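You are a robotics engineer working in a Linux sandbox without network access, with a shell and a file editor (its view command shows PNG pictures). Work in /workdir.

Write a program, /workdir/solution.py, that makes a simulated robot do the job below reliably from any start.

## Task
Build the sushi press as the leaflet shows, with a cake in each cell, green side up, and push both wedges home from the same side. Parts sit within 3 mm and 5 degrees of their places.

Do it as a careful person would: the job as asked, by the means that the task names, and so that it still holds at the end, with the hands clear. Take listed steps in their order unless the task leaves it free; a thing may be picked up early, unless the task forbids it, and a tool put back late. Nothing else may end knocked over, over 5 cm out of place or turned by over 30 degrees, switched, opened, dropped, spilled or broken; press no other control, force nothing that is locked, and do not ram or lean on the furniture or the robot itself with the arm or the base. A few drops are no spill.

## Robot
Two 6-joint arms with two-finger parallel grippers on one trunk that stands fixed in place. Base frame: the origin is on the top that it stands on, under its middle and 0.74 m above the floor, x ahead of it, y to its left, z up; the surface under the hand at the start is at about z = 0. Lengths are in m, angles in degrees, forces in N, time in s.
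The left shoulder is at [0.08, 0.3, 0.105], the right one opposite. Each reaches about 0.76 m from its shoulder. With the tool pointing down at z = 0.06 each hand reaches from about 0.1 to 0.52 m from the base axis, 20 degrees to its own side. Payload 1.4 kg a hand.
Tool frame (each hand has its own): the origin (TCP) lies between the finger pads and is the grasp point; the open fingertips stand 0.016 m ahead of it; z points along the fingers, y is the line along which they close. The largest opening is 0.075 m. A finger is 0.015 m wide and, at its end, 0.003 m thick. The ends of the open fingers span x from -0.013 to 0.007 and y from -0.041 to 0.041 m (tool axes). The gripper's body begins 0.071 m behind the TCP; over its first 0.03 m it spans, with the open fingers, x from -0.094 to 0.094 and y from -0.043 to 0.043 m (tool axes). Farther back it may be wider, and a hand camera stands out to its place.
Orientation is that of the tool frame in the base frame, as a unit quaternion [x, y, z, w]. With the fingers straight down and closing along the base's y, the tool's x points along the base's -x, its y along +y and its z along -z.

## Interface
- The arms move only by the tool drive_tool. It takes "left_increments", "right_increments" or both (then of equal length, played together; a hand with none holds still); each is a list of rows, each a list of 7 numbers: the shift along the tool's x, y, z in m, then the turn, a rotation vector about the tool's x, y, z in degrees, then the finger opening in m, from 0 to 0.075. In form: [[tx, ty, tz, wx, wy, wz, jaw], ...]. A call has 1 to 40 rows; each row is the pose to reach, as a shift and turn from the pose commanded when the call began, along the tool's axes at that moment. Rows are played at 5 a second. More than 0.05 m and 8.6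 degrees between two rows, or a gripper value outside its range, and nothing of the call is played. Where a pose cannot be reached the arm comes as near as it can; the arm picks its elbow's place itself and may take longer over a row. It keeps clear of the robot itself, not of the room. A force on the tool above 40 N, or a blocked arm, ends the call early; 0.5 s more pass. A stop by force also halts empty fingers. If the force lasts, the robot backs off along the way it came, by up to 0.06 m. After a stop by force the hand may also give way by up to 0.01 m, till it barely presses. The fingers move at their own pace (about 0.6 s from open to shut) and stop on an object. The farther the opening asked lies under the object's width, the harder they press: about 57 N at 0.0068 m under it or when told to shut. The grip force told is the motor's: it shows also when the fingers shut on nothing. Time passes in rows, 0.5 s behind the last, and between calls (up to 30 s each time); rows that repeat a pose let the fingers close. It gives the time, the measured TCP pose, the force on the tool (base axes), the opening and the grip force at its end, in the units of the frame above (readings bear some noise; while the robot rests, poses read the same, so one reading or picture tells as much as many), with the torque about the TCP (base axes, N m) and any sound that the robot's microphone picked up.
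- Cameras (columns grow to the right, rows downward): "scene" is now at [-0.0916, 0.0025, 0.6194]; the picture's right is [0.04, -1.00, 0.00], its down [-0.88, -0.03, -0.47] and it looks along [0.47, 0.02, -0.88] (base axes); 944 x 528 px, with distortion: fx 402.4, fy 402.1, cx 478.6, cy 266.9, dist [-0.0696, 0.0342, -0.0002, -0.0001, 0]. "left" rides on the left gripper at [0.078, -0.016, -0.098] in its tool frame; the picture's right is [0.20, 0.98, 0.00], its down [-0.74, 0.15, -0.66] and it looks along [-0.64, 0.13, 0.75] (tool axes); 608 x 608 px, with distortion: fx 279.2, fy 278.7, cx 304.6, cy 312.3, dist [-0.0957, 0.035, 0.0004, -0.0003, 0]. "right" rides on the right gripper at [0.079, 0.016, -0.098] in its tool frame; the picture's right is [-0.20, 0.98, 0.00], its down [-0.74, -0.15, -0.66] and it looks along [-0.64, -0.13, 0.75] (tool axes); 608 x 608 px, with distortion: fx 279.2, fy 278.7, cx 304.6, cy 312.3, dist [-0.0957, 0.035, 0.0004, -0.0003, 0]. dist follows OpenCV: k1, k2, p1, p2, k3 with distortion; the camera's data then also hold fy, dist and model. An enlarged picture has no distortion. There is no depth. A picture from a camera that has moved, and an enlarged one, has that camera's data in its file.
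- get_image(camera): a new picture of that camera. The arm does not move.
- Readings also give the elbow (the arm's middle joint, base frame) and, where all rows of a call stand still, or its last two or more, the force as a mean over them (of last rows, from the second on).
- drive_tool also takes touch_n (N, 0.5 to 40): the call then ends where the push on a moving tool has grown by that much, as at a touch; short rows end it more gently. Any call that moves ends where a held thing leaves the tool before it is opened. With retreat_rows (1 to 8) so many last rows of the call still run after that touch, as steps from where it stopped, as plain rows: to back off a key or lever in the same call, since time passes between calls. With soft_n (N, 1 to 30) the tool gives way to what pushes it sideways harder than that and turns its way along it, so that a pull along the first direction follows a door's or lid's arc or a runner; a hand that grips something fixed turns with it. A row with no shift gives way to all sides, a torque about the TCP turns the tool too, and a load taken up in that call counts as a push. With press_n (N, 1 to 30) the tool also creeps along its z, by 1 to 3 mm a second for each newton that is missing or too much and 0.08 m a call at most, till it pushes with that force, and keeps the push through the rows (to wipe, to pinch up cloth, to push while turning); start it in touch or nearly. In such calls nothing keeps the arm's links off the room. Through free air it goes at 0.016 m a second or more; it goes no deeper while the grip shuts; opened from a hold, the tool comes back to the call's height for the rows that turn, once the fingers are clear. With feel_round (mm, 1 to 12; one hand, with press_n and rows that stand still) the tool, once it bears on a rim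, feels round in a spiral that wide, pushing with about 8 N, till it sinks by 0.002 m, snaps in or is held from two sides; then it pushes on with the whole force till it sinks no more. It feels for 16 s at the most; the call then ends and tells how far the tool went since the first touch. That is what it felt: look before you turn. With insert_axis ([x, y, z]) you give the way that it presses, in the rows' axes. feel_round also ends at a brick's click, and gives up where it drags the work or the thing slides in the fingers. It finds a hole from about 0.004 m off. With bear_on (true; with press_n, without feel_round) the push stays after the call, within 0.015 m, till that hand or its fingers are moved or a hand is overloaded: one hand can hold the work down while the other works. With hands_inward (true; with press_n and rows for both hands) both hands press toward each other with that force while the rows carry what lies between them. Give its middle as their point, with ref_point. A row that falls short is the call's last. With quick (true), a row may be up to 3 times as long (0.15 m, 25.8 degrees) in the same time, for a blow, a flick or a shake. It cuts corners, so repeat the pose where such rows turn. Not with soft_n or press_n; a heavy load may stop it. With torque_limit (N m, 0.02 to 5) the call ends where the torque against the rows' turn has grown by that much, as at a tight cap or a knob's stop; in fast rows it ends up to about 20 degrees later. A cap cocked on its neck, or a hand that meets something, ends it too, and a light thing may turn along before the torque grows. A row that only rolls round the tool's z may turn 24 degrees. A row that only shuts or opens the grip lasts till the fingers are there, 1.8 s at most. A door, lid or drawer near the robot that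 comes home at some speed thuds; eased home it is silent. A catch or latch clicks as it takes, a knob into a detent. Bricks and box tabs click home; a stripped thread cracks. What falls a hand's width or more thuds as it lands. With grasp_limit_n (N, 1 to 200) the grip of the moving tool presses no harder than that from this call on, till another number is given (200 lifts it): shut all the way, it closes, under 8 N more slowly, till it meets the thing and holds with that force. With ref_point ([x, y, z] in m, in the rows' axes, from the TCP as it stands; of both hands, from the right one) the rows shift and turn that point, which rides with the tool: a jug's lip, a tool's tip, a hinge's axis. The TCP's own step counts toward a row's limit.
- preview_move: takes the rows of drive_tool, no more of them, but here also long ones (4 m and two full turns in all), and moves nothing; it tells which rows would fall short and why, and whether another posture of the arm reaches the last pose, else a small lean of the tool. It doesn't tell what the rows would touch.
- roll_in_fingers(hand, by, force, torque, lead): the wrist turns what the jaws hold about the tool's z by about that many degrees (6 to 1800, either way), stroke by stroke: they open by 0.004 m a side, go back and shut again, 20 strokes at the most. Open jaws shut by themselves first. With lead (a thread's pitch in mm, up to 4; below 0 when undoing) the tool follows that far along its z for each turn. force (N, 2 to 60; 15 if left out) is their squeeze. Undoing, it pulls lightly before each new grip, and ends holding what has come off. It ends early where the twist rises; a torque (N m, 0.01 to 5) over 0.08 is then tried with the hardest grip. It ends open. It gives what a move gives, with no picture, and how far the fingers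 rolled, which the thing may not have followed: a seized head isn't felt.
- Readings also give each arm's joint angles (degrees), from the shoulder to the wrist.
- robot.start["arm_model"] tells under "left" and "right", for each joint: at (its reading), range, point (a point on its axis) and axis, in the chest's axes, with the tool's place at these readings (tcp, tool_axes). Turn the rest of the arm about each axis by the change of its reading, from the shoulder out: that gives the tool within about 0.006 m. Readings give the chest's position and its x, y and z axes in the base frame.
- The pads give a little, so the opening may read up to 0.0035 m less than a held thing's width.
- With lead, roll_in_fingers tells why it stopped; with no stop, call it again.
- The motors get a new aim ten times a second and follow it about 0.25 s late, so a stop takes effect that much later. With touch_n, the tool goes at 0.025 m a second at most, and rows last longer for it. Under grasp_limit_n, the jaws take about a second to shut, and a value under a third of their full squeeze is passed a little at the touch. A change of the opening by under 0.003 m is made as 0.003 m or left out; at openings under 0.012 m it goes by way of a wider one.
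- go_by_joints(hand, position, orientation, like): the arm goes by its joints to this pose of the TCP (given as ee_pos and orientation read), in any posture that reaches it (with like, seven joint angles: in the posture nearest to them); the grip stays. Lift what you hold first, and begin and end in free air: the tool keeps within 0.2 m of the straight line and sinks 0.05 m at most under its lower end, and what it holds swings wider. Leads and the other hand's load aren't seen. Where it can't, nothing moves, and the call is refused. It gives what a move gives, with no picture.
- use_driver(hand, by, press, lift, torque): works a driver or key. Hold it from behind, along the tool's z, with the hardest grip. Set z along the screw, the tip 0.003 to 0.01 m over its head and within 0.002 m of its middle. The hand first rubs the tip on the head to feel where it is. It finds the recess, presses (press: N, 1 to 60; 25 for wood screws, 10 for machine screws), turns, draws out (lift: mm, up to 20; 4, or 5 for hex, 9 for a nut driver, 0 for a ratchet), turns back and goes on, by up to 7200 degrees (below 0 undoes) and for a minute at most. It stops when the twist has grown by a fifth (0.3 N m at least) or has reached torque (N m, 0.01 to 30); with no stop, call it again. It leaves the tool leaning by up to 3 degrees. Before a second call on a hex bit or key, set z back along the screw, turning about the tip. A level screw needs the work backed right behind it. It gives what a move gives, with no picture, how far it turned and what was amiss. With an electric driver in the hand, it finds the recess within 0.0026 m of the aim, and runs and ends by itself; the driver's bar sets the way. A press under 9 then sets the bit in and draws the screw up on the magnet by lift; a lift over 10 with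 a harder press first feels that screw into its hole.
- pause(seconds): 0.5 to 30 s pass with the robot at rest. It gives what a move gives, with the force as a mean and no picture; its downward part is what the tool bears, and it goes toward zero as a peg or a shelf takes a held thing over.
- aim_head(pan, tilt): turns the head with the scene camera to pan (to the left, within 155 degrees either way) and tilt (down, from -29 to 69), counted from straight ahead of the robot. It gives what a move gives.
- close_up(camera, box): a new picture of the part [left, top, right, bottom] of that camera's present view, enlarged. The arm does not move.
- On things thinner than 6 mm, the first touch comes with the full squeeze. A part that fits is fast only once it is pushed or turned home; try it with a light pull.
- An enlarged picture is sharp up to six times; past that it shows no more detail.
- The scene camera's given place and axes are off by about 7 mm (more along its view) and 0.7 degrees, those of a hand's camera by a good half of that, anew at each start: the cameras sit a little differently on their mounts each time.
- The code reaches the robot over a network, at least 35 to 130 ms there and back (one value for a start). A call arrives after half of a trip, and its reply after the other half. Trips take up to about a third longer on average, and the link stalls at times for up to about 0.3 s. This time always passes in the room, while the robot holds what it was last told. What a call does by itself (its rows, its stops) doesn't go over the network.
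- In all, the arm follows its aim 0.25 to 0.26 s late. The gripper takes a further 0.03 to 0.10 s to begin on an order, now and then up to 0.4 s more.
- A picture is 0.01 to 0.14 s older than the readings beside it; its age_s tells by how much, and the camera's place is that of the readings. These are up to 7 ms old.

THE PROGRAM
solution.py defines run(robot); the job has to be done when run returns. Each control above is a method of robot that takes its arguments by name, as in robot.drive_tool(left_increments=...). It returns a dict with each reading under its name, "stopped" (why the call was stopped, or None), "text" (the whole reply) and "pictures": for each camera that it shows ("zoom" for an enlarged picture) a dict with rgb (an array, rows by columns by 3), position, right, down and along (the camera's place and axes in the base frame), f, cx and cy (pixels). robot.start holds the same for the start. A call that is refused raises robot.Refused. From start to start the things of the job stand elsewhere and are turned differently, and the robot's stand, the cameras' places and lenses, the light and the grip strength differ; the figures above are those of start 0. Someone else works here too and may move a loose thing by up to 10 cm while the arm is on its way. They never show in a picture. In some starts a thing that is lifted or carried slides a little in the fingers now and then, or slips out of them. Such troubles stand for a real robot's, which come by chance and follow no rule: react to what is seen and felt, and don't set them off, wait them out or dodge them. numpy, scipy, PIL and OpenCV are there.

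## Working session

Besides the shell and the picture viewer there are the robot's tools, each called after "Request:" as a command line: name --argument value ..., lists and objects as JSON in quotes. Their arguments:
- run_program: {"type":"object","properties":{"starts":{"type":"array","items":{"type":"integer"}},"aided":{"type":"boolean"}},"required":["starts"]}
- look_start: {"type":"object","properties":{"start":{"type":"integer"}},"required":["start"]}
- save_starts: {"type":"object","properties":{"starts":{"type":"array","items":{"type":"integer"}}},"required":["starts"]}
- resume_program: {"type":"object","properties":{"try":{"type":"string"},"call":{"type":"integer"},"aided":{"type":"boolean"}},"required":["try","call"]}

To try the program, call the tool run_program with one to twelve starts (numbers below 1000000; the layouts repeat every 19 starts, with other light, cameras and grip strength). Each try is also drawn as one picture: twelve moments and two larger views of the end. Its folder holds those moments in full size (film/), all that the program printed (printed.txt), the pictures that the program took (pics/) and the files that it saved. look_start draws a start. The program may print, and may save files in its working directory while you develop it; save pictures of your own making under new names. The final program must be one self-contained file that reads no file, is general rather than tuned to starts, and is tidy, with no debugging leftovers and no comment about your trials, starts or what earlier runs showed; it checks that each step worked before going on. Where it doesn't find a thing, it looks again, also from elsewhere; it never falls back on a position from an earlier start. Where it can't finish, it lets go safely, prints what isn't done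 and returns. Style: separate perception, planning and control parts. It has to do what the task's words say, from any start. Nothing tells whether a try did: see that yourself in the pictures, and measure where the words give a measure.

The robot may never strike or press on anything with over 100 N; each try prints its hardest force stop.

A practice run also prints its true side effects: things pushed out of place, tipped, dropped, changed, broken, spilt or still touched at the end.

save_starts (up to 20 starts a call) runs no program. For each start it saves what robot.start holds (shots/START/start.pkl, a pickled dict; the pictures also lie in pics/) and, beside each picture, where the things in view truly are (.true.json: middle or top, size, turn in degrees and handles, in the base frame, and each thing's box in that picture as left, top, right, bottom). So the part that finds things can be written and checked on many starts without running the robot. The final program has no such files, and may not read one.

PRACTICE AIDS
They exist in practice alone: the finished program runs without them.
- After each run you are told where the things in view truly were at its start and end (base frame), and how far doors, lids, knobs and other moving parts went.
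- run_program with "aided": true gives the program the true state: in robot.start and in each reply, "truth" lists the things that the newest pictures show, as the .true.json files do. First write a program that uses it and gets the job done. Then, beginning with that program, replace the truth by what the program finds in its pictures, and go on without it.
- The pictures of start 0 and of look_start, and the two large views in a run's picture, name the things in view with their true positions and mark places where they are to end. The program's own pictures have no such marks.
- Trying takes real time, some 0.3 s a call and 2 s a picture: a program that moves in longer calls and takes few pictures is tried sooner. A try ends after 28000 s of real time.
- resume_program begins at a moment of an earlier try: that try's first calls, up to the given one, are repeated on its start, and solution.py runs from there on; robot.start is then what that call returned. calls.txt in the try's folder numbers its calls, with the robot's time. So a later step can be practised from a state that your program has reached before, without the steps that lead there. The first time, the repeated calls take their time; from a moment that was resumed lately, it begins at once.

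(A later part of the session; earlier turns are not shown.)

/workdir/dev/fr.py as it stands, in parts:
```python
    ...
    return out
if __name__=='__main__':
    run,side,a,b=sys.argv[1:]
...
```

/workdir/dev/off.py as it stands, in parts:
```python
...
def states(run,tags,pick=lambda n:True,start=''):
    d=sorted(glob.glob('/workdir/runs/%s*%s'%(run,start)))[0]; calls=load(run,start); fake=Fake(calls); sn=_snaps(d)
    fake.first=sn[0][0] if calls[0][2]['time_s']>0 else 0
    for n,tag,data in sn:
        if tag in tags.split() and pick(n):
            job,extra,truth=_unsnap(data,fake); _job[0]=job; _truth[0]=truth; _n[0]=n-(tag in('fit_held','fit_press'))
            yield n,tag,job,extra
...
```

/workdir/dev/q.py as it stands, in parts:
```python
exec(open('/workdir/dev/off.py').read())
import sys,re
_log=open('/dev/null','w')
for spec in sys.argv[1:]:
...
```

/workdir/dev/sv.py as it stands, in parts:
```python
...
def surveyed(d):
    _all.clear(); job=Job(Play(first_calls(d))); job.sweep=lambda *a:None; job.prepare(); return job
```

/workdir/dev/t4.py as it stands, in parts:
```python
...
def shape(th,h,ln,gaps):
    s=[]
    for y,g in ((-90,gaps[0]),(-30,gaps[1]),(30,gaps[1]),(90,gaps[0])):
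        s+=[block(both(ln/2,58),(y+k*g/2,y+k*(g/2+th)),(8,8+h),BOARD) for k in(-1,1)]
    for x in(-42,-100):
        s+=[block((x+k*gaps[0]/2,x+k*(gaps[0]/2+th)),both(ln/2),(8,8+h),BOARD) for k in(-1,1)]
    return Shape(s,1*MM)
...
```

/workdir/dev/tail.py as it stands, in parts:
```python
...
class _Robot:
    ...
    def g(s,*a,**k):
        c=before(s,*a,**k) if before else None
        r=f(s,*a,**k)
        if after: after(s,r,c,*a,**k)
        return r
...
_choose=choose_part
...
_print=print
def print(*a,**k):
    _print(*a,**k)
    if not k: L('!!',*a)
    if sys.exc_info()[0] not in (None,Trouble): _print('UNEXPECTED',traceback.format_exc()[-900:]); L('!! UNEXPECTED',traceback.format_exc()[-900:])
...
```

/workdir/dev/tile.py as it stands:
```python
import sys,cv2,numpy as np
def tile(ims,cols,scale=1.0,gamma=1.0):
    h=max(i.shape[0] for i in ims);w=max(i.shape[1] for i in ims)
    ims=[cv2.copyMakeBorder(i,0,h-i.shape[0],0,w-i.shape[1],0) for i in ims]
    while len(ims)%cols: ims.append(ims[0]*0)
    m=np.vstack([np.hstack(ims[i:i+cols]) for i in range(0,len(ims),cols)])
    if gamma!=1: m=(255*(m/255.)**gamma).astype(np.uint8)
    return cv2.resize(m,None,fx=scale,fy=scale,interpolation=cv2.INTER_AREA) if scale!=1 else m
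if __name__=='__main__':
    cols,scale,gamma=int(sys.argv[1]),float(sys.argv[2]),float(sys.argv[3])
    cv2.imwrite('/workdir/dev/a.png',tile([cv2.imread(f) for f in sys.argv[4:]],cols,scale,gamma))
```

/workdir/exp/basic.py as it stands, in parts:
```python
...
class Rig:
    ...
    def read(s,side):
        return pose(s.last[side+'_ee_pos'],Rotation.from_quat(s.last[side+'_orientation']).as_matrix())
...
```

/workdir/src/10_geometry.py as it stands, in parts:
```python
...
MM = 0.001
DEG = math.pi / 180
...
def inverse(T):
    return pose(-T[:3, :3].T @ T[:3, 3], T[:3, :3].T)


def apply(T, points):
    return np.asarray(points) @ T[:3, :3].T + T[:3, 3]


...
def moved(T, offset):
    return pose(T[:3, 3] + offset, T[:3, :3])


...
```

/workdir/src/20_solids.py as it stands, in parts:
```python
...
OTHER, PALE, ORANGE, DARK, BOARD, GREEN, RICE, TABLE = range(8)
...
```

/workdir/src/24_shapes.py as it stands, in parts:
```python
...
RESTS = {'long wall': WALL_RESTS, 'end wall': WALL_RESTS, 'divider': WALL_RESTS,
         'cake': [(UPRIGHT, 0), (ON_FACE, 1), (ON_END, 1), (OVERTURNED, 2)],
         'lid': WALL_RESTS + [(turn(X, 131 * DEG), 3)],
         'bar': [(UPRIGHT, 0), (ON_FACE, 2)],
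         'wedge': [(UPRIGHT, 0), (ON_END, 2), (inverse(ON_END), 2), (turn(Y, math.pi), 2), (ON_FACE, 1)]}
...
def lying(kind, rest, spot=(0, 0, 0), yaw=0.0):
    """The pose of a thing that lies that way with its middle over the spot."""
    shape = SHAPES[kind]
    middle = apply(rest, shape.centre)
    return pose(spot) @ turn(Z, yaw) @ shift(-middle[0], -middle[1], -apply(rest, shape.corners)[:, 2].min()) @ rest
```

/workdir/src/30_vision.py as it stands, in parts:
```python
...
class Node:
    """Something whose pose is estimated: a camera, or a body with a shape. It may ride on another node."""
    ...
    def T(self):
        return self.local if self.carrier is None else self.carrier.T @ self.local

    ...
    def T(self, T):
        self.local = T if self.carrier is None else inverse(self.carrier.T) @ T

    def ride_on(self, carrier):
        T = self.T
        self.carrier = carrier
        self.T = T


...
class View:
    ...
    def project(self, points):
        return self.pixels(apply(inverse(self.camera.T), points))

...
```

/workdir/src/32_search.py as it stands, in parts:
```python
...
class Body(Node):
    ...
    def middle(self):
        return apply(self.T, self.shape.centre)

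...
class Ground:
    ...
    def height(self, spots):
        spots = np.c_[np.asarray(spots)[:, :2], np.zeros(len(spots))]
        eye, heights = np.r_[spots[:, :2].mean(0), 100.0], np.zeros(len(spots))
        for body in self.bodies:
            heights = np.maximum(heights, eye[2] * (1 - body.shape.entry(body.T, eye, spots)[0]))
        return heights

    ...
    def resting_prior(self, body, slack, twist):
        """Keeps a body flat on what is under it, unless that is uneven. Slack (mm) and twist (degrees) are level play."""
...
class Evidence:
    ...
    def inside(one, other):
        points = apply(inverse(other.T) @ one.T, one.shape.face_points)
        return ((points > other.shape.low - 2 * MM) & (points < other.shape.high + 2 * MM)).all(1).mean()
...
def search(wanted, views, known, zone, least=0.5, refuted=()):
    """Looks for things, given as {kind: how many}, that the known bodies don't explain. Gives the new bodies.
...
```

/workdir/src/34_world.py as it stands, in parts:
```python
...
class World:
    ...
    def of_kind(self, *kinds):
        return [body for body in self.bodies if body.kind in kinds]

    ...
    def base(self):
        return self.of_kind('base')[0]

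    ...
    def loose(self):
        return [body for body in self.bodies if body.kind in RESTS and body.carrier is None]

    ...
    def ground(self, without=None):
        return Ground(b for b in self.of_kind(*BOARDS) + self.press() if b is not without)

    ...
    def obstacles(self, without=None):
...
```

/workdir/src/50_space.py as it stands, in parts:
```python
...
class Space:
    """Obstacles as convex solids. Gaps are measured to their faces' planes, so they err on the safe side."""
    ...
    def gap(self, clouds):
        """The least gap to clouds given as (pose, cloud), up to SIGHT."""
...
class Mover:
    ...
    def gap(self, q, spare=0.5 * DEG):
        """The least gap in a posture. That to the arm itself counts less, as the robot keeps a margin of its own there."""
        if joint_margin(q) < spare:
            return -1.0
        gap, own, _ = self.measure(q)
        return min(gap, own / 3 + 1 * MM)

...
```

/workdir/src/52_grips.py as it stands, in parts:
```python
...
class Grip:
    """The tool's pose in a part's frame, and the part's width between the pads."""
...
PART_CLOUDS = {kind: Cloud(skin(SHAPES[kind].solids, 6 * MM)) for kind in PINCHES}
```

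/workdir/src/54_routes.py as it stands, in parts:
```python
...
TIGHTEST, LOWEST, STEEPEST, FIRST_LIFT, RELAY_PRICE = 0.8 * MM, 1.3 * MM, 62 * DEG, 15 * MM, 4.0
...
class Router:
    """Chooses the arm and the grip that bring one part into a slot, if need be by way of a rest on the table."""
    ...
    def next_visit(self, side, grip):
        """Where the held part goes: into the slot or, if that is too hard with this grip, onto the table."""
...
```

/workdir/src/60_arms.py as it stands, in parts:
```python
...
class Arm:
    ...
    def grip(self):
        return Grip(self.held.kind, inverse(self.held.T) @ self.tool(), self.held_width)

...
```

```bash
cd /workdir && cat > dev/rs.py <<'E'
# planning only: how many moves does a part need from each rest?  usage: rs.py kind[,kind] n [rest indices]
exec(open('/workdir/dev/off.py').read())
import sys,time
_log=open('/dev/null','w')
def rest_of(b):
    up=b.T[2,:3]; k=np.abs(up).argmax(); return '+-'[int(up[k]<0)]+'xyz'[k]+('' if abs(up[k])>.99 else '~')
def sim(job,slot,body,verbose=False):
    w=job.world; seq=[]
    for i in range(7):
        r=_choose(w,job.calibrations,slot)
        if r is None: return seq+['NO PICK']
        v=r[1]; g=Grip(body.kind,v.grip.square,v.grip.width); T0=body.T
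        body.T=moved(v.T@inverse(g.T),FIRST_LIFT*Z); body.ride_on(Node(np.eye(4)))
        p=Router(w,job.calibrations,body,slot).next_visit(v.side,g); body.ride_on(None)
        up=T0[2,:3]; k=np.abs(up).argmax()
        seq.append('%s %s w%.0f t%.0f g%.1f'%('+-'[int(up[k]<0)]+'xyz'[k],v.side[0],v.grip.width/MM,math.acos(min(1,-v.T[2,2]))/DEG,v.grip.cost))
        if p is None: return seq+['NO PUT']
        if p.drop is not None: return seq+['OK c%.1f'%p.cost]
        body.T=p.part; body.T=w.ground().resting_prior(body,1,1).mean; body.rested+=(body.T,)
    return seq+['LOOP']
if __name__=='__main__':
  rng=np.random.default_rng(int(os.environ.get('SEED',1)))
  for kind in sys.argv[1].replace('_',' ').split(','):
    for ri,(rest,_) in enumerate(RESTS[kind]):
      if len(sys.argv)>3 and str(ri) not in sys.argv[3]: continue
      for rep in range(int(sys.argv[2])):
        st=str(rng.choice([39,40,42,43,44,45,47]))
        n,tag,job,extra=[s for s in states('051','pick',start=st) if s[3][0].kind==kind][-1]
        w=job.world; slot=extra[0]; body=[b for b in w.loose() if b.kind==kind][0]; body.rested=(); body.failed_grips=()
        side=1 if 'wall' in kind or kind=='divider' else -1
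        while True:
            spot=np.array([rng.uniform(.14,.5),w.home[1]+side*rng.uniform(-.05,.45),0]); body.T=lying(kind,rest,spot,rng.uniform(0,6.28))
            h=w.ground().height(apply(body.T,body.shape.face_points))
            if np.ptp(h)>1e-3 or h[0]>.01: continue
            body.T=moved(body.T,h[0]*Z)
            if Space(w.obstacles(without=body)[1:]).gap([(moved(body.T,4*MM*Z),PART_CLOUDS[kind])])>3*MM: break
        t=time.time(); m=body.middle()/MM; s=sim(job,slot,body); _print(kind,ri,st,m.round(),' | '.join(s),'%.0fs'%(time.time()-t),flush=True)
E
(python3 dev/rs.py divider,end_wall,long_wall 4 123 > /tmp/a.txt 2>&1 &) ; timeout 560 python3 dev/rs.py wedge,cake,bar,lid 3 1234 > /tmp/b.txt 2>&1; cut -c1-230 /tmp/a.txt /tmp/b.txt
```

```text
divider 1 43 [482. -12.   3.] +y r w38 t15 g3.6 | +y l w38 t0 g2.8 | +y r w38 t0 g2.8 | +y r w38 t0 g2.8 | +y r w38 t0 g2.8 | +y r w38 t0 g2.8 | +y r w38 t0 g2.8 | LOOP 34s
divider 1 43 [188. 117.   3.] +y l w38 t0 g2.8 | +y l w38 t0 g2.8 | +y r w38 t0 g2.8 | +y r w38 t0 g2.8 | +y r w38 t0 g2.8 | +y r w38 t0 g2.8 | +y r w38 t0 g2.8 | LOOP 32s
divider 1 43 [241.  24.   3.] +y l w38 t0 g2.8 | +y l w38 t0 g2.8 | +y r w38 t0 g2.8 | +y r w38 t0 g2.8 | +y r w38 t0 g2.8 | +y r w38 t0 g2.8 | +y r w38 t0 g2.8 | LOOP 33s
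divider 1 40 [150.  70.   3.] +y l w38 t0 g2.9 | +y r w38 t0 g2.8 | +y r w38 t0 g2.8 | +y r w38 t0 g2.8 | +y l w38 t0 g2.8 | +y l w38 t0 g2.8 | +y r w38 t0 g2.8 | LOOP 37s
divider 2 47 [186.  26.  50.] -x l w6 t0 g0.5 | -x l w6 t45 g0.6 | OK c1.0 7s
divider 2 43 [280. 312.  58.] -x l w6 t45 g0.6 | OK c1.0 0s
divider 2 42 [487. 234.  58.] -x l w6 t0 g0.6 | -x l w6 t45 g0.6 | OK c1.0 8s
divider 2 47 [331. 221.  58.] -x l w6 t0 g0.5 | -x r w6 t30 g0.6 | OK c1.8 6s
divider 3 47 [192. 273.  19.] -z l w6 t30 g0.6 | -x r w6 t30 g0.6 | OK c1.8 5s
divider 3 40 [485. 324.  19.] -z l w6 t30 g0.6 | -x r w6 t45 g0.6 | OK c1.0 5s
divider 3 42 [183. 144.  19.] -z l w6 t30 g0.6 | +x r w6 t45 g0.6 | OK c0.8 6s
divider 3 44 [244. -41.  19.] -z l w6 t30 g0.6 | -x r w6 t45 g0.6 | OK c1.0 5s
end wall 1 43 [147. -43.   5.] +y l w38 t30 g2.4 | +x l w10 t60 g2.7 | OK c1.8 12s
end wall 1 44 [162. -44.   5.] +y r w38 t30 g1.4 | +x r w10 t30 g0.7 | OK c3.3 12s
end wall 1 45 [170. 386.   5.] +y l w38 t30 g1.4 | -x r w10 t30 g0.7 | OK c3.3 11s
end wall 1 45 [182. -21.   5.] +y r w38 t15 g1.8 | +y r w38 t30 g1.4 | +x r w10 t30 g0.7 | OK c3.3 21s
end wall 2 47 [367. 223.  58.] -x l w10 t0 g0.5 | -x r w10 t30 g0.7 | OK c3.3 12s
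end wall 2 39 [149.   0.  50.] -x r w10 t30 g1.0 | OK c4.7 1s
end wall 2 42 [481. 139.  50.] -x l w10 t15 g0.5 | -x l w10 t30 g0.7 | OK c3.3 16s
end wall 2 44 [164.  -7.  50.] -x l w10 t45 g2.3 | OK c2.2 2s
end wall 3 43 [342. 226.  27.] -z l w10 t45 g0.6 | +x r w10 t45 g1.1 | OK c4.0 17s
end wall 3 43 [216. -15.  19.] -z l w10 t45 g0.6 | -x r w10 t45 g1.1 | OK c4.0 15s
end wall 3 39 [409.  31.  19.] -z r w10 t45 g0.6 | +x l w10 t45 g2.2 | OK c2.4 13s
end wall 3 39 [440.  -7.  19.] -z l w10 t30 g1.0 | -x r w10 t30 g0.7 | OK c3.3 14s
long wall 1 42 [184. 447.   5.] +y l w49 t30 g3.3 | OK c2.3 2s
long wall 1 45 [470.   1.   5.] +y r w44 t15 g2.7 | +y r w44 t15 g2.3 | +y r w49 t30 g3.3 | OK c2.3 9s
long wall 1 42 [141.  45.   5.] +y l w11 t30 g8.0 | OK c1.7 3s
long wall 1 42 [171. 149.   5.] +y r w44 t7 g3.3 | +y l w49 t30 g3.3 | OK c2.3 7s
long wall 2 40 [190.  59. 103.] -x r w10 t60 g2.8 | +z r w10 t0 g0.6 | OK c0.0 6s
long wall 2 45 [297. 221. 111.] -x l w10 t60 g0.6 | +z r w10 t0 g0.6 | OK c0.0 4s
long wall 2 40 [402. -88. 103.] -x l w10 t30 g2.4 | -x l w10 t45 g0.6 | OK c2.9 7s
long wall 2 42 [480. 447. 103.] -x l w44 t30 g1.5 | -x l w10 t60 g0.6 | OK c2.5 4s
long wall 3 45 [347. 316.  30.] -z l w10 t30 g0.5 | +x r w10 t45 g0.6 | OK c2.9 4s
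wedge 1 43 [482. -56.   7.] -x r w20 t15 g1.3 | -x r w20 t15 g1.1 | -x r w20 t15 g1.1 | -x l w12 t45 g3.5 | +y r w14 t0 g0.6 | +y r w8 t60 g2.6 | +z r w14 t0 g1.1 | OK c0.4 23s
wedge 1 43 [ 287. -259.   15.] -x r w11 t30 g3.8 | +y r w8 t60 g2.6 | +z r w14 t0 g1.1 | OK c0.4 7s
wedge 1 47 [ 489. -243.   15.] -x r w20 t15 g1.3 | -x r w20 t15 g1.1 | -x r w20 t15 g1.1 | -x l w12 t45 g3.5 | +y r w14 t0 g0.6 | +y r w8 t60 g2.6 | +z r w14 t0 g0.6 | LOOP 23s
wedge 2 45 [ 364. -366.   15.] +x r w20 t15 g1.1 | +x r w20 t15 g1.1 | +x r w11 t30 g3.8 | +y r w8 t60 g2.6 | +z r w14 t0 g1.1 | OK c0.6 14s
wedge 2 45 [ 154. -242.    7.] +x l w20 t30 g1.3 | +x r w12 t45 g3.5 | +y r w14 t0 g0.6 | +y r w8 t60 g2.6 | +z r w14 t0 g1.1 | OK c0.6 13s
wedge 2 47 [ 162. -306.    7.] +x r w60 t15 g3.1 | +x r w12 t45 g3.5 | +y l w14 t0 g0.6 | +y l w8 t60 g2.6 | +z r w14 t15 g0.7 | OK c0.1 13s
wedge 3 40 [ 234. -473.   18.] -z r w14 t0 g0.6 | -z l w8 t45 g2.7 | +y r w14 t0 g0.6 | +y r w14 t0 g0.6 | +y r w14 t0 g0.6 | +y r w14 t0 g0.6 | +y r w14 t0 g0.6 | LOOP 23s
wedge 3 44 [ 324. -367.   18.] -z r w8 t45 g1.6 | +y l w8 t60 g2.6 | +z r w14 t15 g0.7 | OK c0.1 6s
wedge 3 43 [ 386. -378.   18.] -z r w8 t45 g1.6 | +y l w8 t60 g2.6 | +z r w14 t15 g0.7 | OK c0.1 6s
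wedge 4 45 [ 448. -408.   38.] +y r w8 t45 g2.5 | +z r w14 t0 g1.1 | OK c0.6 3s
wedge 4 42 [239.  60.  30.] +y l w8 t60 g2.6 | +z r w14 t15 g0.7 | OK c0.1 4s
wedge 4 43 [ 399. -402.   38.] +y r w14 t0 g0.6 | +y r w14 t0 g0.6 | +y r w8 t60 g2.6 | +z r w14 t0 g1.1 | OK c0.4 11s
cake 1 43 [ 370. -387.   33.] +y r w45 t30 g1.6 | OK c2.7 2s
cake 1 40 [ 194. -294.   33.] +y r w30 t15 g2.2 | +y l w45 t45 g1.8 | OK c2.5 12s
cake 1 45 [ 471. -391.   33.] +y r w45 t30 g1.6 | OK c2.7 0s
cake 2 42 [ 254. -282.   30.] -x r w50 t0 g0.7 | -x l w50 t45 g2.7 | +z r w50 t15 g2.1 | OK c0.7 22s
cake 2 43 [ 142. -115.   22.] -x l w30 t45 g3.3 | -y r w45 t0 g0.7 | -y l w45 t30 g1.6 | OK c2.7 17s
cake 2 42 [ 178. -253.   22.] -x l w30 t45 g3.3 | -y r w45 t30 g1.6 | OK c2.7 8s
cake 3 39 [ 368. -337.   23.] -z r w45 t45 g2.9 | -y l w45 t30 g1.6 | OK c2.7 8s
cake 3 45 [ 228. -106.   15.] -z l w45 t45 g2.9 | -y r w45 t45 g2.6 | OK c2.5 9s
cake 3 47 [ 415. -334.   23.] -z r w45 t45 g2.9 | -y r w45 t0 g0.7 | -y r w45 t30 g1.6 | OK c2.7 14s
bar 1 40 [188. -76.  15.] +y r w14 t0 g1.5 | +y l w14 t15 g1.5 | +y l w14 t15 g1.5 | +y l w14 t15 g1.5 | +y r w14 t0 g1.6 | +y r w14 t15 g1.5 | +y l w14 t15 g1.5 | LOOP 16s
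bar 1 45 [244. -27.  15.] +y r w14 t15 g1.5 | +y r w14 t15 g1.5 | +y r w14 t15 g1.5 | +y r w14 t15 g1.5 | +y l w14 t15 g1.5 | +y l w14 t15 g1.5 | +y l w14 t15 g1.5 | LOOP 18s
bar 1 40 [164. -79.  15.] +y l w14 t15 g1.5 | +y l w14 t15 g1.5 | +y l w14 t15 g1.5 | +y l w14 t15 g1.5 | +y r w14 t0 g1.6 | +y r w14 t15 g1.5 | +y l w14 t15 g1.5 | LOOP 16s
lid 1 47 [165. -25.  27.] +y r w38 t45 g1.5 | -x r w16 t45 g1.9 | OK c1.1 6s
lid 1 39 [ 347. -335.   35.] +y r w38 t45 g1.5 | +x l w16 t45 g1.9 | OK c1.1 5s
lid 1 39 [ 318. -193.   35.] +y r w38 t45 g1.5 | +x l w16 t45 g1.9 | OK c1.1 4s
lid 2 40 [ 275. -365.   89.] -x r w54 t60 g1.5 | +z r w16 t0 g1.1 | OK c0.3 5s
lid 2 40 [440. -79.  81.] -x r w38 t30 g2.8 | -x r w16 t45 g1.9 | OK c1.1 5s
lid 2 39 [ 213. -109.   81.] -x r w16 t60 g1.4 | OK c1.2 0s
lid 3 39 [ 240. -288.   27.] -z r w54 t45 g1.5 | -x l w16 t45 g1.9 | OK c1.1 7s
lid 3 42 [470. -15.  19.] -z r w54 t45 g1.9 | +x l w16 t60 g2.0 | OK c0.5 5s
lid 3 42 [141. -17.  19.] -z l w54 t45 g1.5 | -x r w16 t45 g1.9 | OK c1.1 7s
lid 4 42 [235.  54.  19.] +y l w49 t34 g2.4 | -z l w54 t45 g1.5 | +x r w16 t45 g1.9 | OK c1.1 11s
lid 4 44 [147. -73.  19.] +y r w38 t17 g4.6 | +y r w38 t45 g1.5 | -x r w16 t45 g1.9 | OK c1.1 15s
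lid 4 45 [ 425. -315.   27.] +y r w49 t49 g2.1 | -z l w54 t45 g1.5 | +x r w16 t45 g1.9 | OK c1.1 9s
```

```bash
cd /workdir && d=runs/051_start48/ov; ls $d | awk -F_ '$1>=546 && $1<=620 || $1<=10' | tr '\n' ' '; awk '{n=substr($3,2)+0} n==10' runs/051_start48/dev.txt | grep wedge | cut -c1-150;  python3 dev/tile.py 4 0.55 1 $(ls $d/551_* $d/552_*) $(ls $d/* | awk -F/ '{split($4,a,"_")} a[1]>560 && a[1]<=620' | head -10)
```

```text
010_001_survey.jpg 010_002_survey.jpg 010_003_survey.jpg 010_004_survey.jpg 010_005_survey.jpg 546_127_ends.jpg 546_128_seated.jpg 551_129_loose.jpg 552_130_again.jpg 560_131_survey.jpg 560_132_survey.jpg 560_133_survey.jpg 560_134_survey.jpg 560_135_survey.jpg 563_136_sweep.jpg 566_137_sweep.jpg 569_138_sweep.jpg 574_139_sweep.jpg 582_140_sweep.jpg 585_141_sweep.jpg 590_142_sweep.jpg 596_143_sweep.jpg 605_144_sweep.jpg 616_145_sweep.jpg 619_146_sweep.jpg  240   16 #10       wedge       q0.58 [ 524.4 -303.7    6.9] tilt 89 err [-5.6 -4.7 -0.1] yaw 35/-83 tilt 89/90
 240   16 #10       wedge       q0.49 [ 509.3 -299.8   14. ] tilt 45 err [-20.7  -0.8   7. ] yaw 162/-83 tilt 45/90
```

View /workdir/dev/a.png

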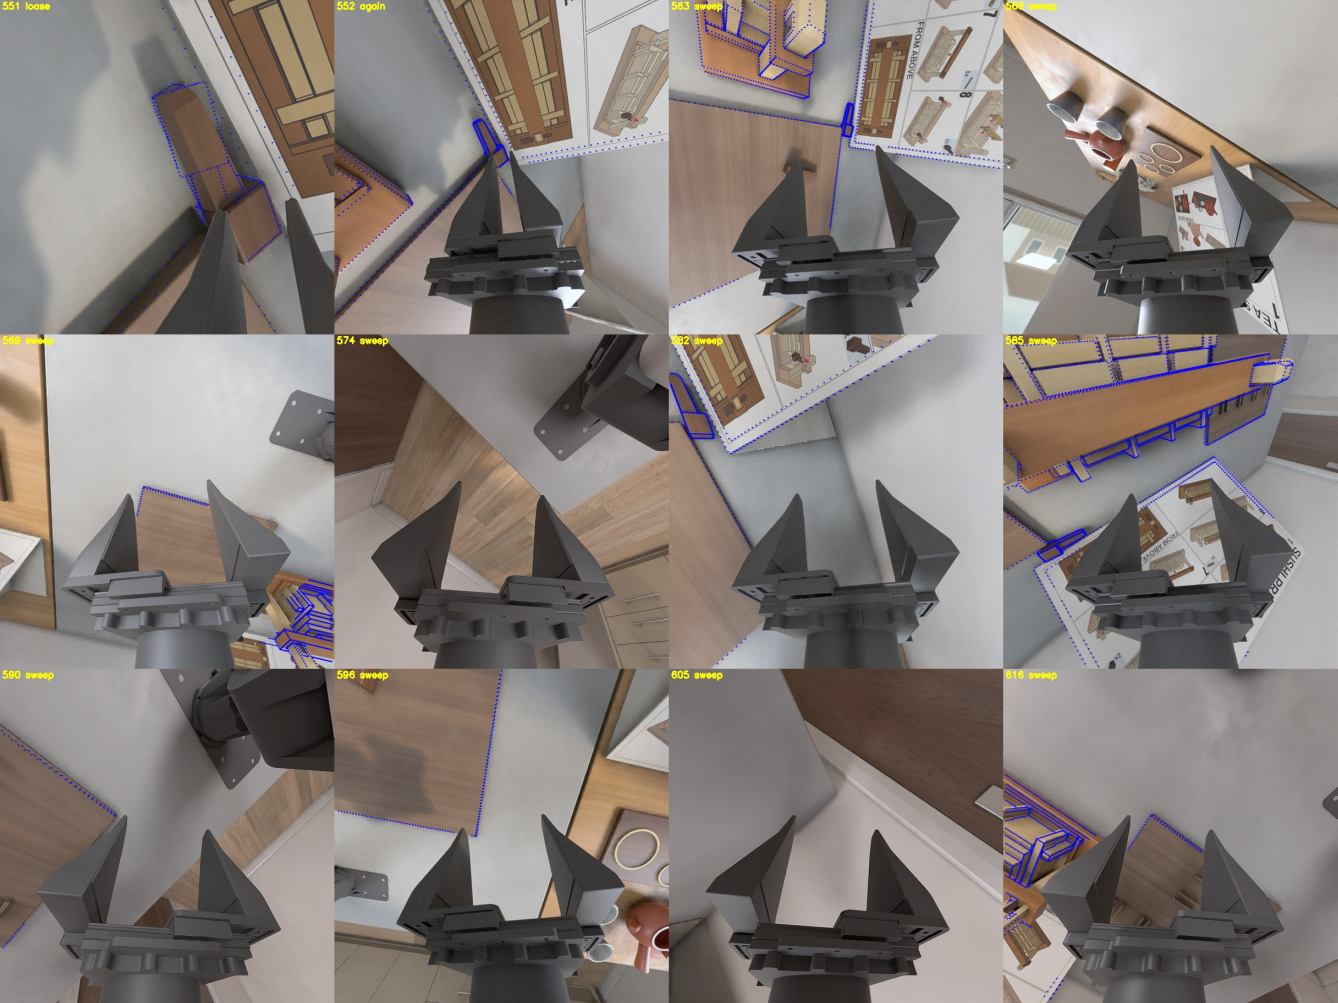

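```bash
cd /workdir && sed -n 1,87p src/30_vision.py; cat dev/pics.py | head -30; cat dev/sv.py | head -50
```

```text
# ======================================================================================
# Perception: pictures, and fitting shapes to their edges
# ======================================================================================
class Node:
    """Something whose pose is estimated: a camera, or a body with a shape. It may ride on another node."""

    def __init__(self, local, shape=None, carrier=None):
        self.local, self.shape, self.carrier = local, shape, carrier

    @property
    def T(self):
        return self.local if self.carrier is None else self.carrier.T @ self.local

    @T.setter
    def T(self, T):
        self.local = T if self.carrier is None else inverse(self.carrier.T) @ T

    def ride_on(self, carrier):
        T = self.T
        self.carrier = carrier
        self.T = T


def told_pose(picture):
    u, _, vt = np.linalg.svd(np.column_stack([picture['right'], picture['down'], picture['along']]))
    return pose(picture['position'], u @ vt)


# Colour of each material against the table's: mean, deviation and correlations of log(R/G), log(G/B) and log(G).
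# Pale wood looks warmer in the shade of other wood.
COLOURS = ((PALE, 1.0, (0.16, 0.30, 0.05), (0.027, 0.038, 0.27), (0.84, -0.65, -0.49)),
           (PALE, 0.3, (0.26, 0.44, -0.4), (0.04, 0.07, 0.35), (0.8, -0.55, -0.55)),
           (ORANGE, 1.0, (0.40, 0.44, -0.53), (0.05, 0.08, 0.27), (0.87, -0.22, -0.2)),
           (DARK, 1.0, (0.29, 0.22, -0.9), (0.062, 0.087, 0.33), (0.91, -0.61, -0.63)),
           (BOARD, 1.0, (0.18, 0.14, -0.61), (0.028, 0.039, 0.24), (0.82, -0.53, -0.53)),
           (GREEN, 1.0, (0.0, 0.49, 0.02), (0.046, 0.1, 0.18), (-0.23, -0.29, -0.37)),
           (GREEN, 0.2, (0.05, 0.68, -0.6), (0.05, 0.13, 0.35), (0.0, -0.3, -0.4)),
           (RICE, 1.0, (0.045, 0.067, -0.1), (0.037, 0.051, 0.3), (0.91, -0.65, -0.71)),
           (TABLE, 1.0, (0.0, 0.0, -0.05), (0.018, 0.02, 0.17), (0.67, -0.45, -0.4)))
MISTAKEN_FOR = {OTHER: dict.fromkeys(range(8), 1.0), PALE: {RICE: 0.3}, ORANGE: {DARK: 0.7, BOARD: 0.4},
                DARK: {ORANGE: 0.6, BOARD: 0.6, OTHER: 0.4}, BOARD: {DARK: 0.6, RICE: 0.4}, GREEN: {PALE: 0.4},
                RICE: {TABLE: 0.9, OTHER: 0.5}, TABLE: {RICE: 0.9}}
LIKENESS = np.array([[1.0 if a == b else MISTAKEN_FOR[a].get(b, 0.0) for b in range(8)] for a in range(8)], np.float32)
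# How little the colour of a polished material says in a camera that may face the window.
GLOSS = np.array([{DARK: 0.55, ORANGE: 0.25}.get(material, 0.0) for material in range(8)])


def material_chances(rgb, white):
    """For each pixel, the chance of each material. An overexposed red or green may be brighter than it reads."""
    logs = np.log((rgb + 4) / (white + 4)).astype(np.float32)
    features = logs @ np.array([[1, 0, 0], [-1, 1, 1], [0, -1, 0]], np.float32)
    clipped = (rgb > (242, 242, 999)) & (rgb[..., 2:] < 228)
    density = np.zeros(rgb.shape[:2] + (8,), np.float32)
    density[..., OTHER] = 2.0
    for material, weight, mean, deviation, (a, b, c) in COLOURS:
        covariance = np.outer(deviation, deviation) * [[1, a, b], [a, 1, c], [b, c, 1]] + np.diag([0.01, 0.01, 0.1]) ** 2
        root = np.linalg.inv(np.linalg.cholesky(covariance))
        errors = features - np.float32(mean)
        errors[clipped] = np.maximum(errors[clipped], -0.8 * np.broadcast_to(np.float32(deviation), errors.shape)[clipped])
        density[..., material] += weight * np.linalg.det(root) * (1 + ((errors @ root.T.astype(np.float32)) ** 2).sum(-1) / 4) ** -3.5
    return density / density.sum(-1, keepdims=True)


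NEAREST = 0.02


def cut_at_camera(corners):
    """Corners for the part of a convex solid that lies well in front of the camera."""
    front, back = corners[corners[:, 2] > NEAREST, None], corners[corners[:, 2] <= NEAREST]
    cuts = back + (front - back) * (NEAREST - back[:, 2:]) / (front[..., 2:] - back[:, 2:])
    return np.vstack([front[:, 0], cuts.reshape(-1, 3)])


class View:
    """An enlarged picture, the camera node that took it, and the parts of the robot that hid things in it."""

    def __init__(self, picture, camera, screens, slack, glare=False):
        self.camera, self.screens, self.slack, self.glare = camera, list(screens), slack, glare
        self.focal = np.full(2, float(picture['f']))
        self.middle = np.array([picture['cx'], picture['cy']], float) - 0.5
        self.rgb = np.ascontiguousarray(picture['rgb'][..., :3])
        self.size = np.array(self.rgb.shape[1::-1])
        self.smooth = cv2.GaussianBlur(self.rgb.astype(np.float32), (0, 0), 0.7)
        self.coarse = cv2.GaussianBlur(self.smooth, (0, 0), 0.8)[::2, ::2]
        self.chances = self.likeness = self.green = None

# load(run) -> {call: (kw, rep)} with pictures decoded lazily
import glob,pickle,cv2
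def load(run,start=''):
    f=open(sorted(glob.glob('/workdir/runs/%s*%s'%(run,start)))[0]+'/calls.pkl','rb'); out=[]
    while True:
        try: out.append(pickle.load(f))
        except EOFError: return out
def pic(call,name='zoom'):
    p=dict(call[2]['pictures'][name]); p['rgb']=cv2.imdecode(p['rgb'],-1); return p
# offline survey on the recorded first pictures of runs
exec(open('/workdir/dev/off.py').read())
class Play:
    class Refused(Exception): pass
    def __init__(s,calls):
        s.calls=calls; s.i=0; c=calls[0]; s.start=dict(c[2],pictures={k:dict(p,rgb=cv2.imdecode(p['rgb'],1)) for k,p in c[2]['pictures'].items()})
    def __getattr__(s,name):
        def f(**kw):
            s.i+=1; c=s.calls[s.i]; assert c[0]==name,(c[0],name); _n[0]=s.i
            for t in c[2].get('truth') or []: _all[(t['name'],tuple(t['centre']))]=t
            _truth[0]=list(_all.values())
            return dict(c[2],pictures={'zoom':pic(c)}) if name=='close_up' else c[2]
        return f
_all={}
def first_calls(d,n=14):
    f=open(d+'/calls.pkl','rb'); return [pickle.load(f) for _ in range(n)]
def surveyed(d):
    _all.clear(); job=Job(Play(first_calls(d))); job.sweep=lambda *a:None; job.prepare(); return job
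```

```bash
cd /workdir && for d in runs/034_* runs/045_* runs/048_* runs/051_*; do echo -n "$(basename $d) "; grep -m1 "survey: missing" $d/dev.txt | sed 's/.*missing//; s/cam.*//' | tr -d '\n'; awk '{n=substr($3,2)+0} n<=14' $d/dev.txt | grep "err" | python3 -c "
import sys,re,numpy as np
rows=[(l.split()[3],np.array(re.search(r'err \[(.*?)\]',l).group(1).split(),float)) for l in sys.stdin if re.search(r'err \[',l)]
m=np.median([r[1] for r in rows],axis=0)
print([(k,(e-m).round().tolist()) for k,e in rows if np.linalg.norm(e-m)>9])"; done; du -sh runs; df -h . | tail -1
```

```text
034_start1  {'cake board': 1} [('cake', [4.0, -4.0, -8.0]), ('wedge', [6.0, -2.0, -8.0])]
034_start2  {'cake board': 1, 'bar': 1} [('cake', [7.0, -4.0, -8.0]), ('cake', [7.0, -1.0, -8.0]), ('lid', [6.0, -2.0, -7.0]), ('wedge', [7.0, -2.0, -7.0])]
034_start3  {'wedge': 1} []
034_start4  {'cake': 1} []
045_start19  {} []
045_start22  {} [('wedge', [-73.0, -410.0, 7.0])]
045_start23  {} []
045_start24  {} [('bar', [38.0, -2.0, 4.0])]
045_start25  {} []
045_start26  {} [('cake', [7.0, -6.0, -3.0])]
045_start27  {} []
045_start28  {} []
045_start29  {'cake': 1} []
045_start36  {} []
048_start20  {} []
048_start21  {'bar': 1} []
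048_start30  {} []
048_start31  {} []
048_start32  {'cake': 1, 'wedge': 1} [('long', [-160.0, 70.0, 73.0]), ('divider', [-34.0, -2.0, 31.0]), ('end', [151.0, 173.0, -7.0])]
048_start33  {} [('cake', [-3.0, 90.0, 1.0]), ('bar', [8.0, -7.0, -6.0])]
048_start34  {} [('lid', [-14.0, 8.0, -1.0])]
048_start35  {'wedge': 1} []
048_start37  {'lid': 1, 'wedge': 1} []
048_start38  {} [('cake', [8.0, -4.0, -4.0])]
051_start39  {} []
051_start40  {'bar': 1} []
051_start41  {'wedge': 1} []
051_start42  {} []
051_start43  {} [('bar', [66.0, -6.0, 2.0])]
051_start44  {} []
051_start45  {} []
051_start46  {'wedge': 1} []
051_start47  {} []
051_start48  {'cake': 1} [('wedge', [-18.0, 3.0, 7.0])]
15G	runs
/dev/vda        252G   17G   65G  21% /
```

```bash
cd /workdir && cat > dev/w1.py <<'E'
exec(open('/workdir/dev/sv.py').read())
_log=open('/dev/null','w'); ims=[]
for spec in sys.argv[1:]:
    d=glob.glob('/workdir/runs/'+spec)[0]; job=surveyed(d)
    for t in _truth[0]:
        if t['name']=='wedge' and min([np.linalg.norm(b.middle()-t['centre']) for b in job.world.of_kind('wedge')]+[1])>.018:
            c=np.array(t['centre'])+(job.world.base.middle()-[x for x in _truth[0] if 'base' in x['name']][0]['centre'])
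            for v in _views[-5:-1]:
                u=v.project(c)
                if v.inside(u,20):
                    x,y=u.astype(int); a=np.pad(v.rgb,((70,70),(70,70),(0,0)))[y:y+140,x:x+140]
                    ch=np.pad(cv2.resize(v.chances[...,[DARK,ORANGE,BOARD]],None,fx=2,fy=2),((70,70),(70,70),(0,0)))[y:y+140,x:x+140]
                    ims.append(np.vstack([cv2.resize(a[...,::-1],None,fx=2.2,fy=2.2),cv2.resize((ch[...,::-1]*255).astype(np.uint8),None,fx=2.2,fy=2.2)])); _print(spec,t['centre']); break
cv2.imwrite('/workdir/dev/a.png',np.hstack(ims))
E
python3 dev/w1.py 051_start48 051_start46 051_start41 2>&1 | tail
```

```text
051_start48 [0.43, -0.395, 0.018]
051_start46 [0.483, -0.435, 0.018]
051_start41 [0.178, -0.391, 0.018]
```

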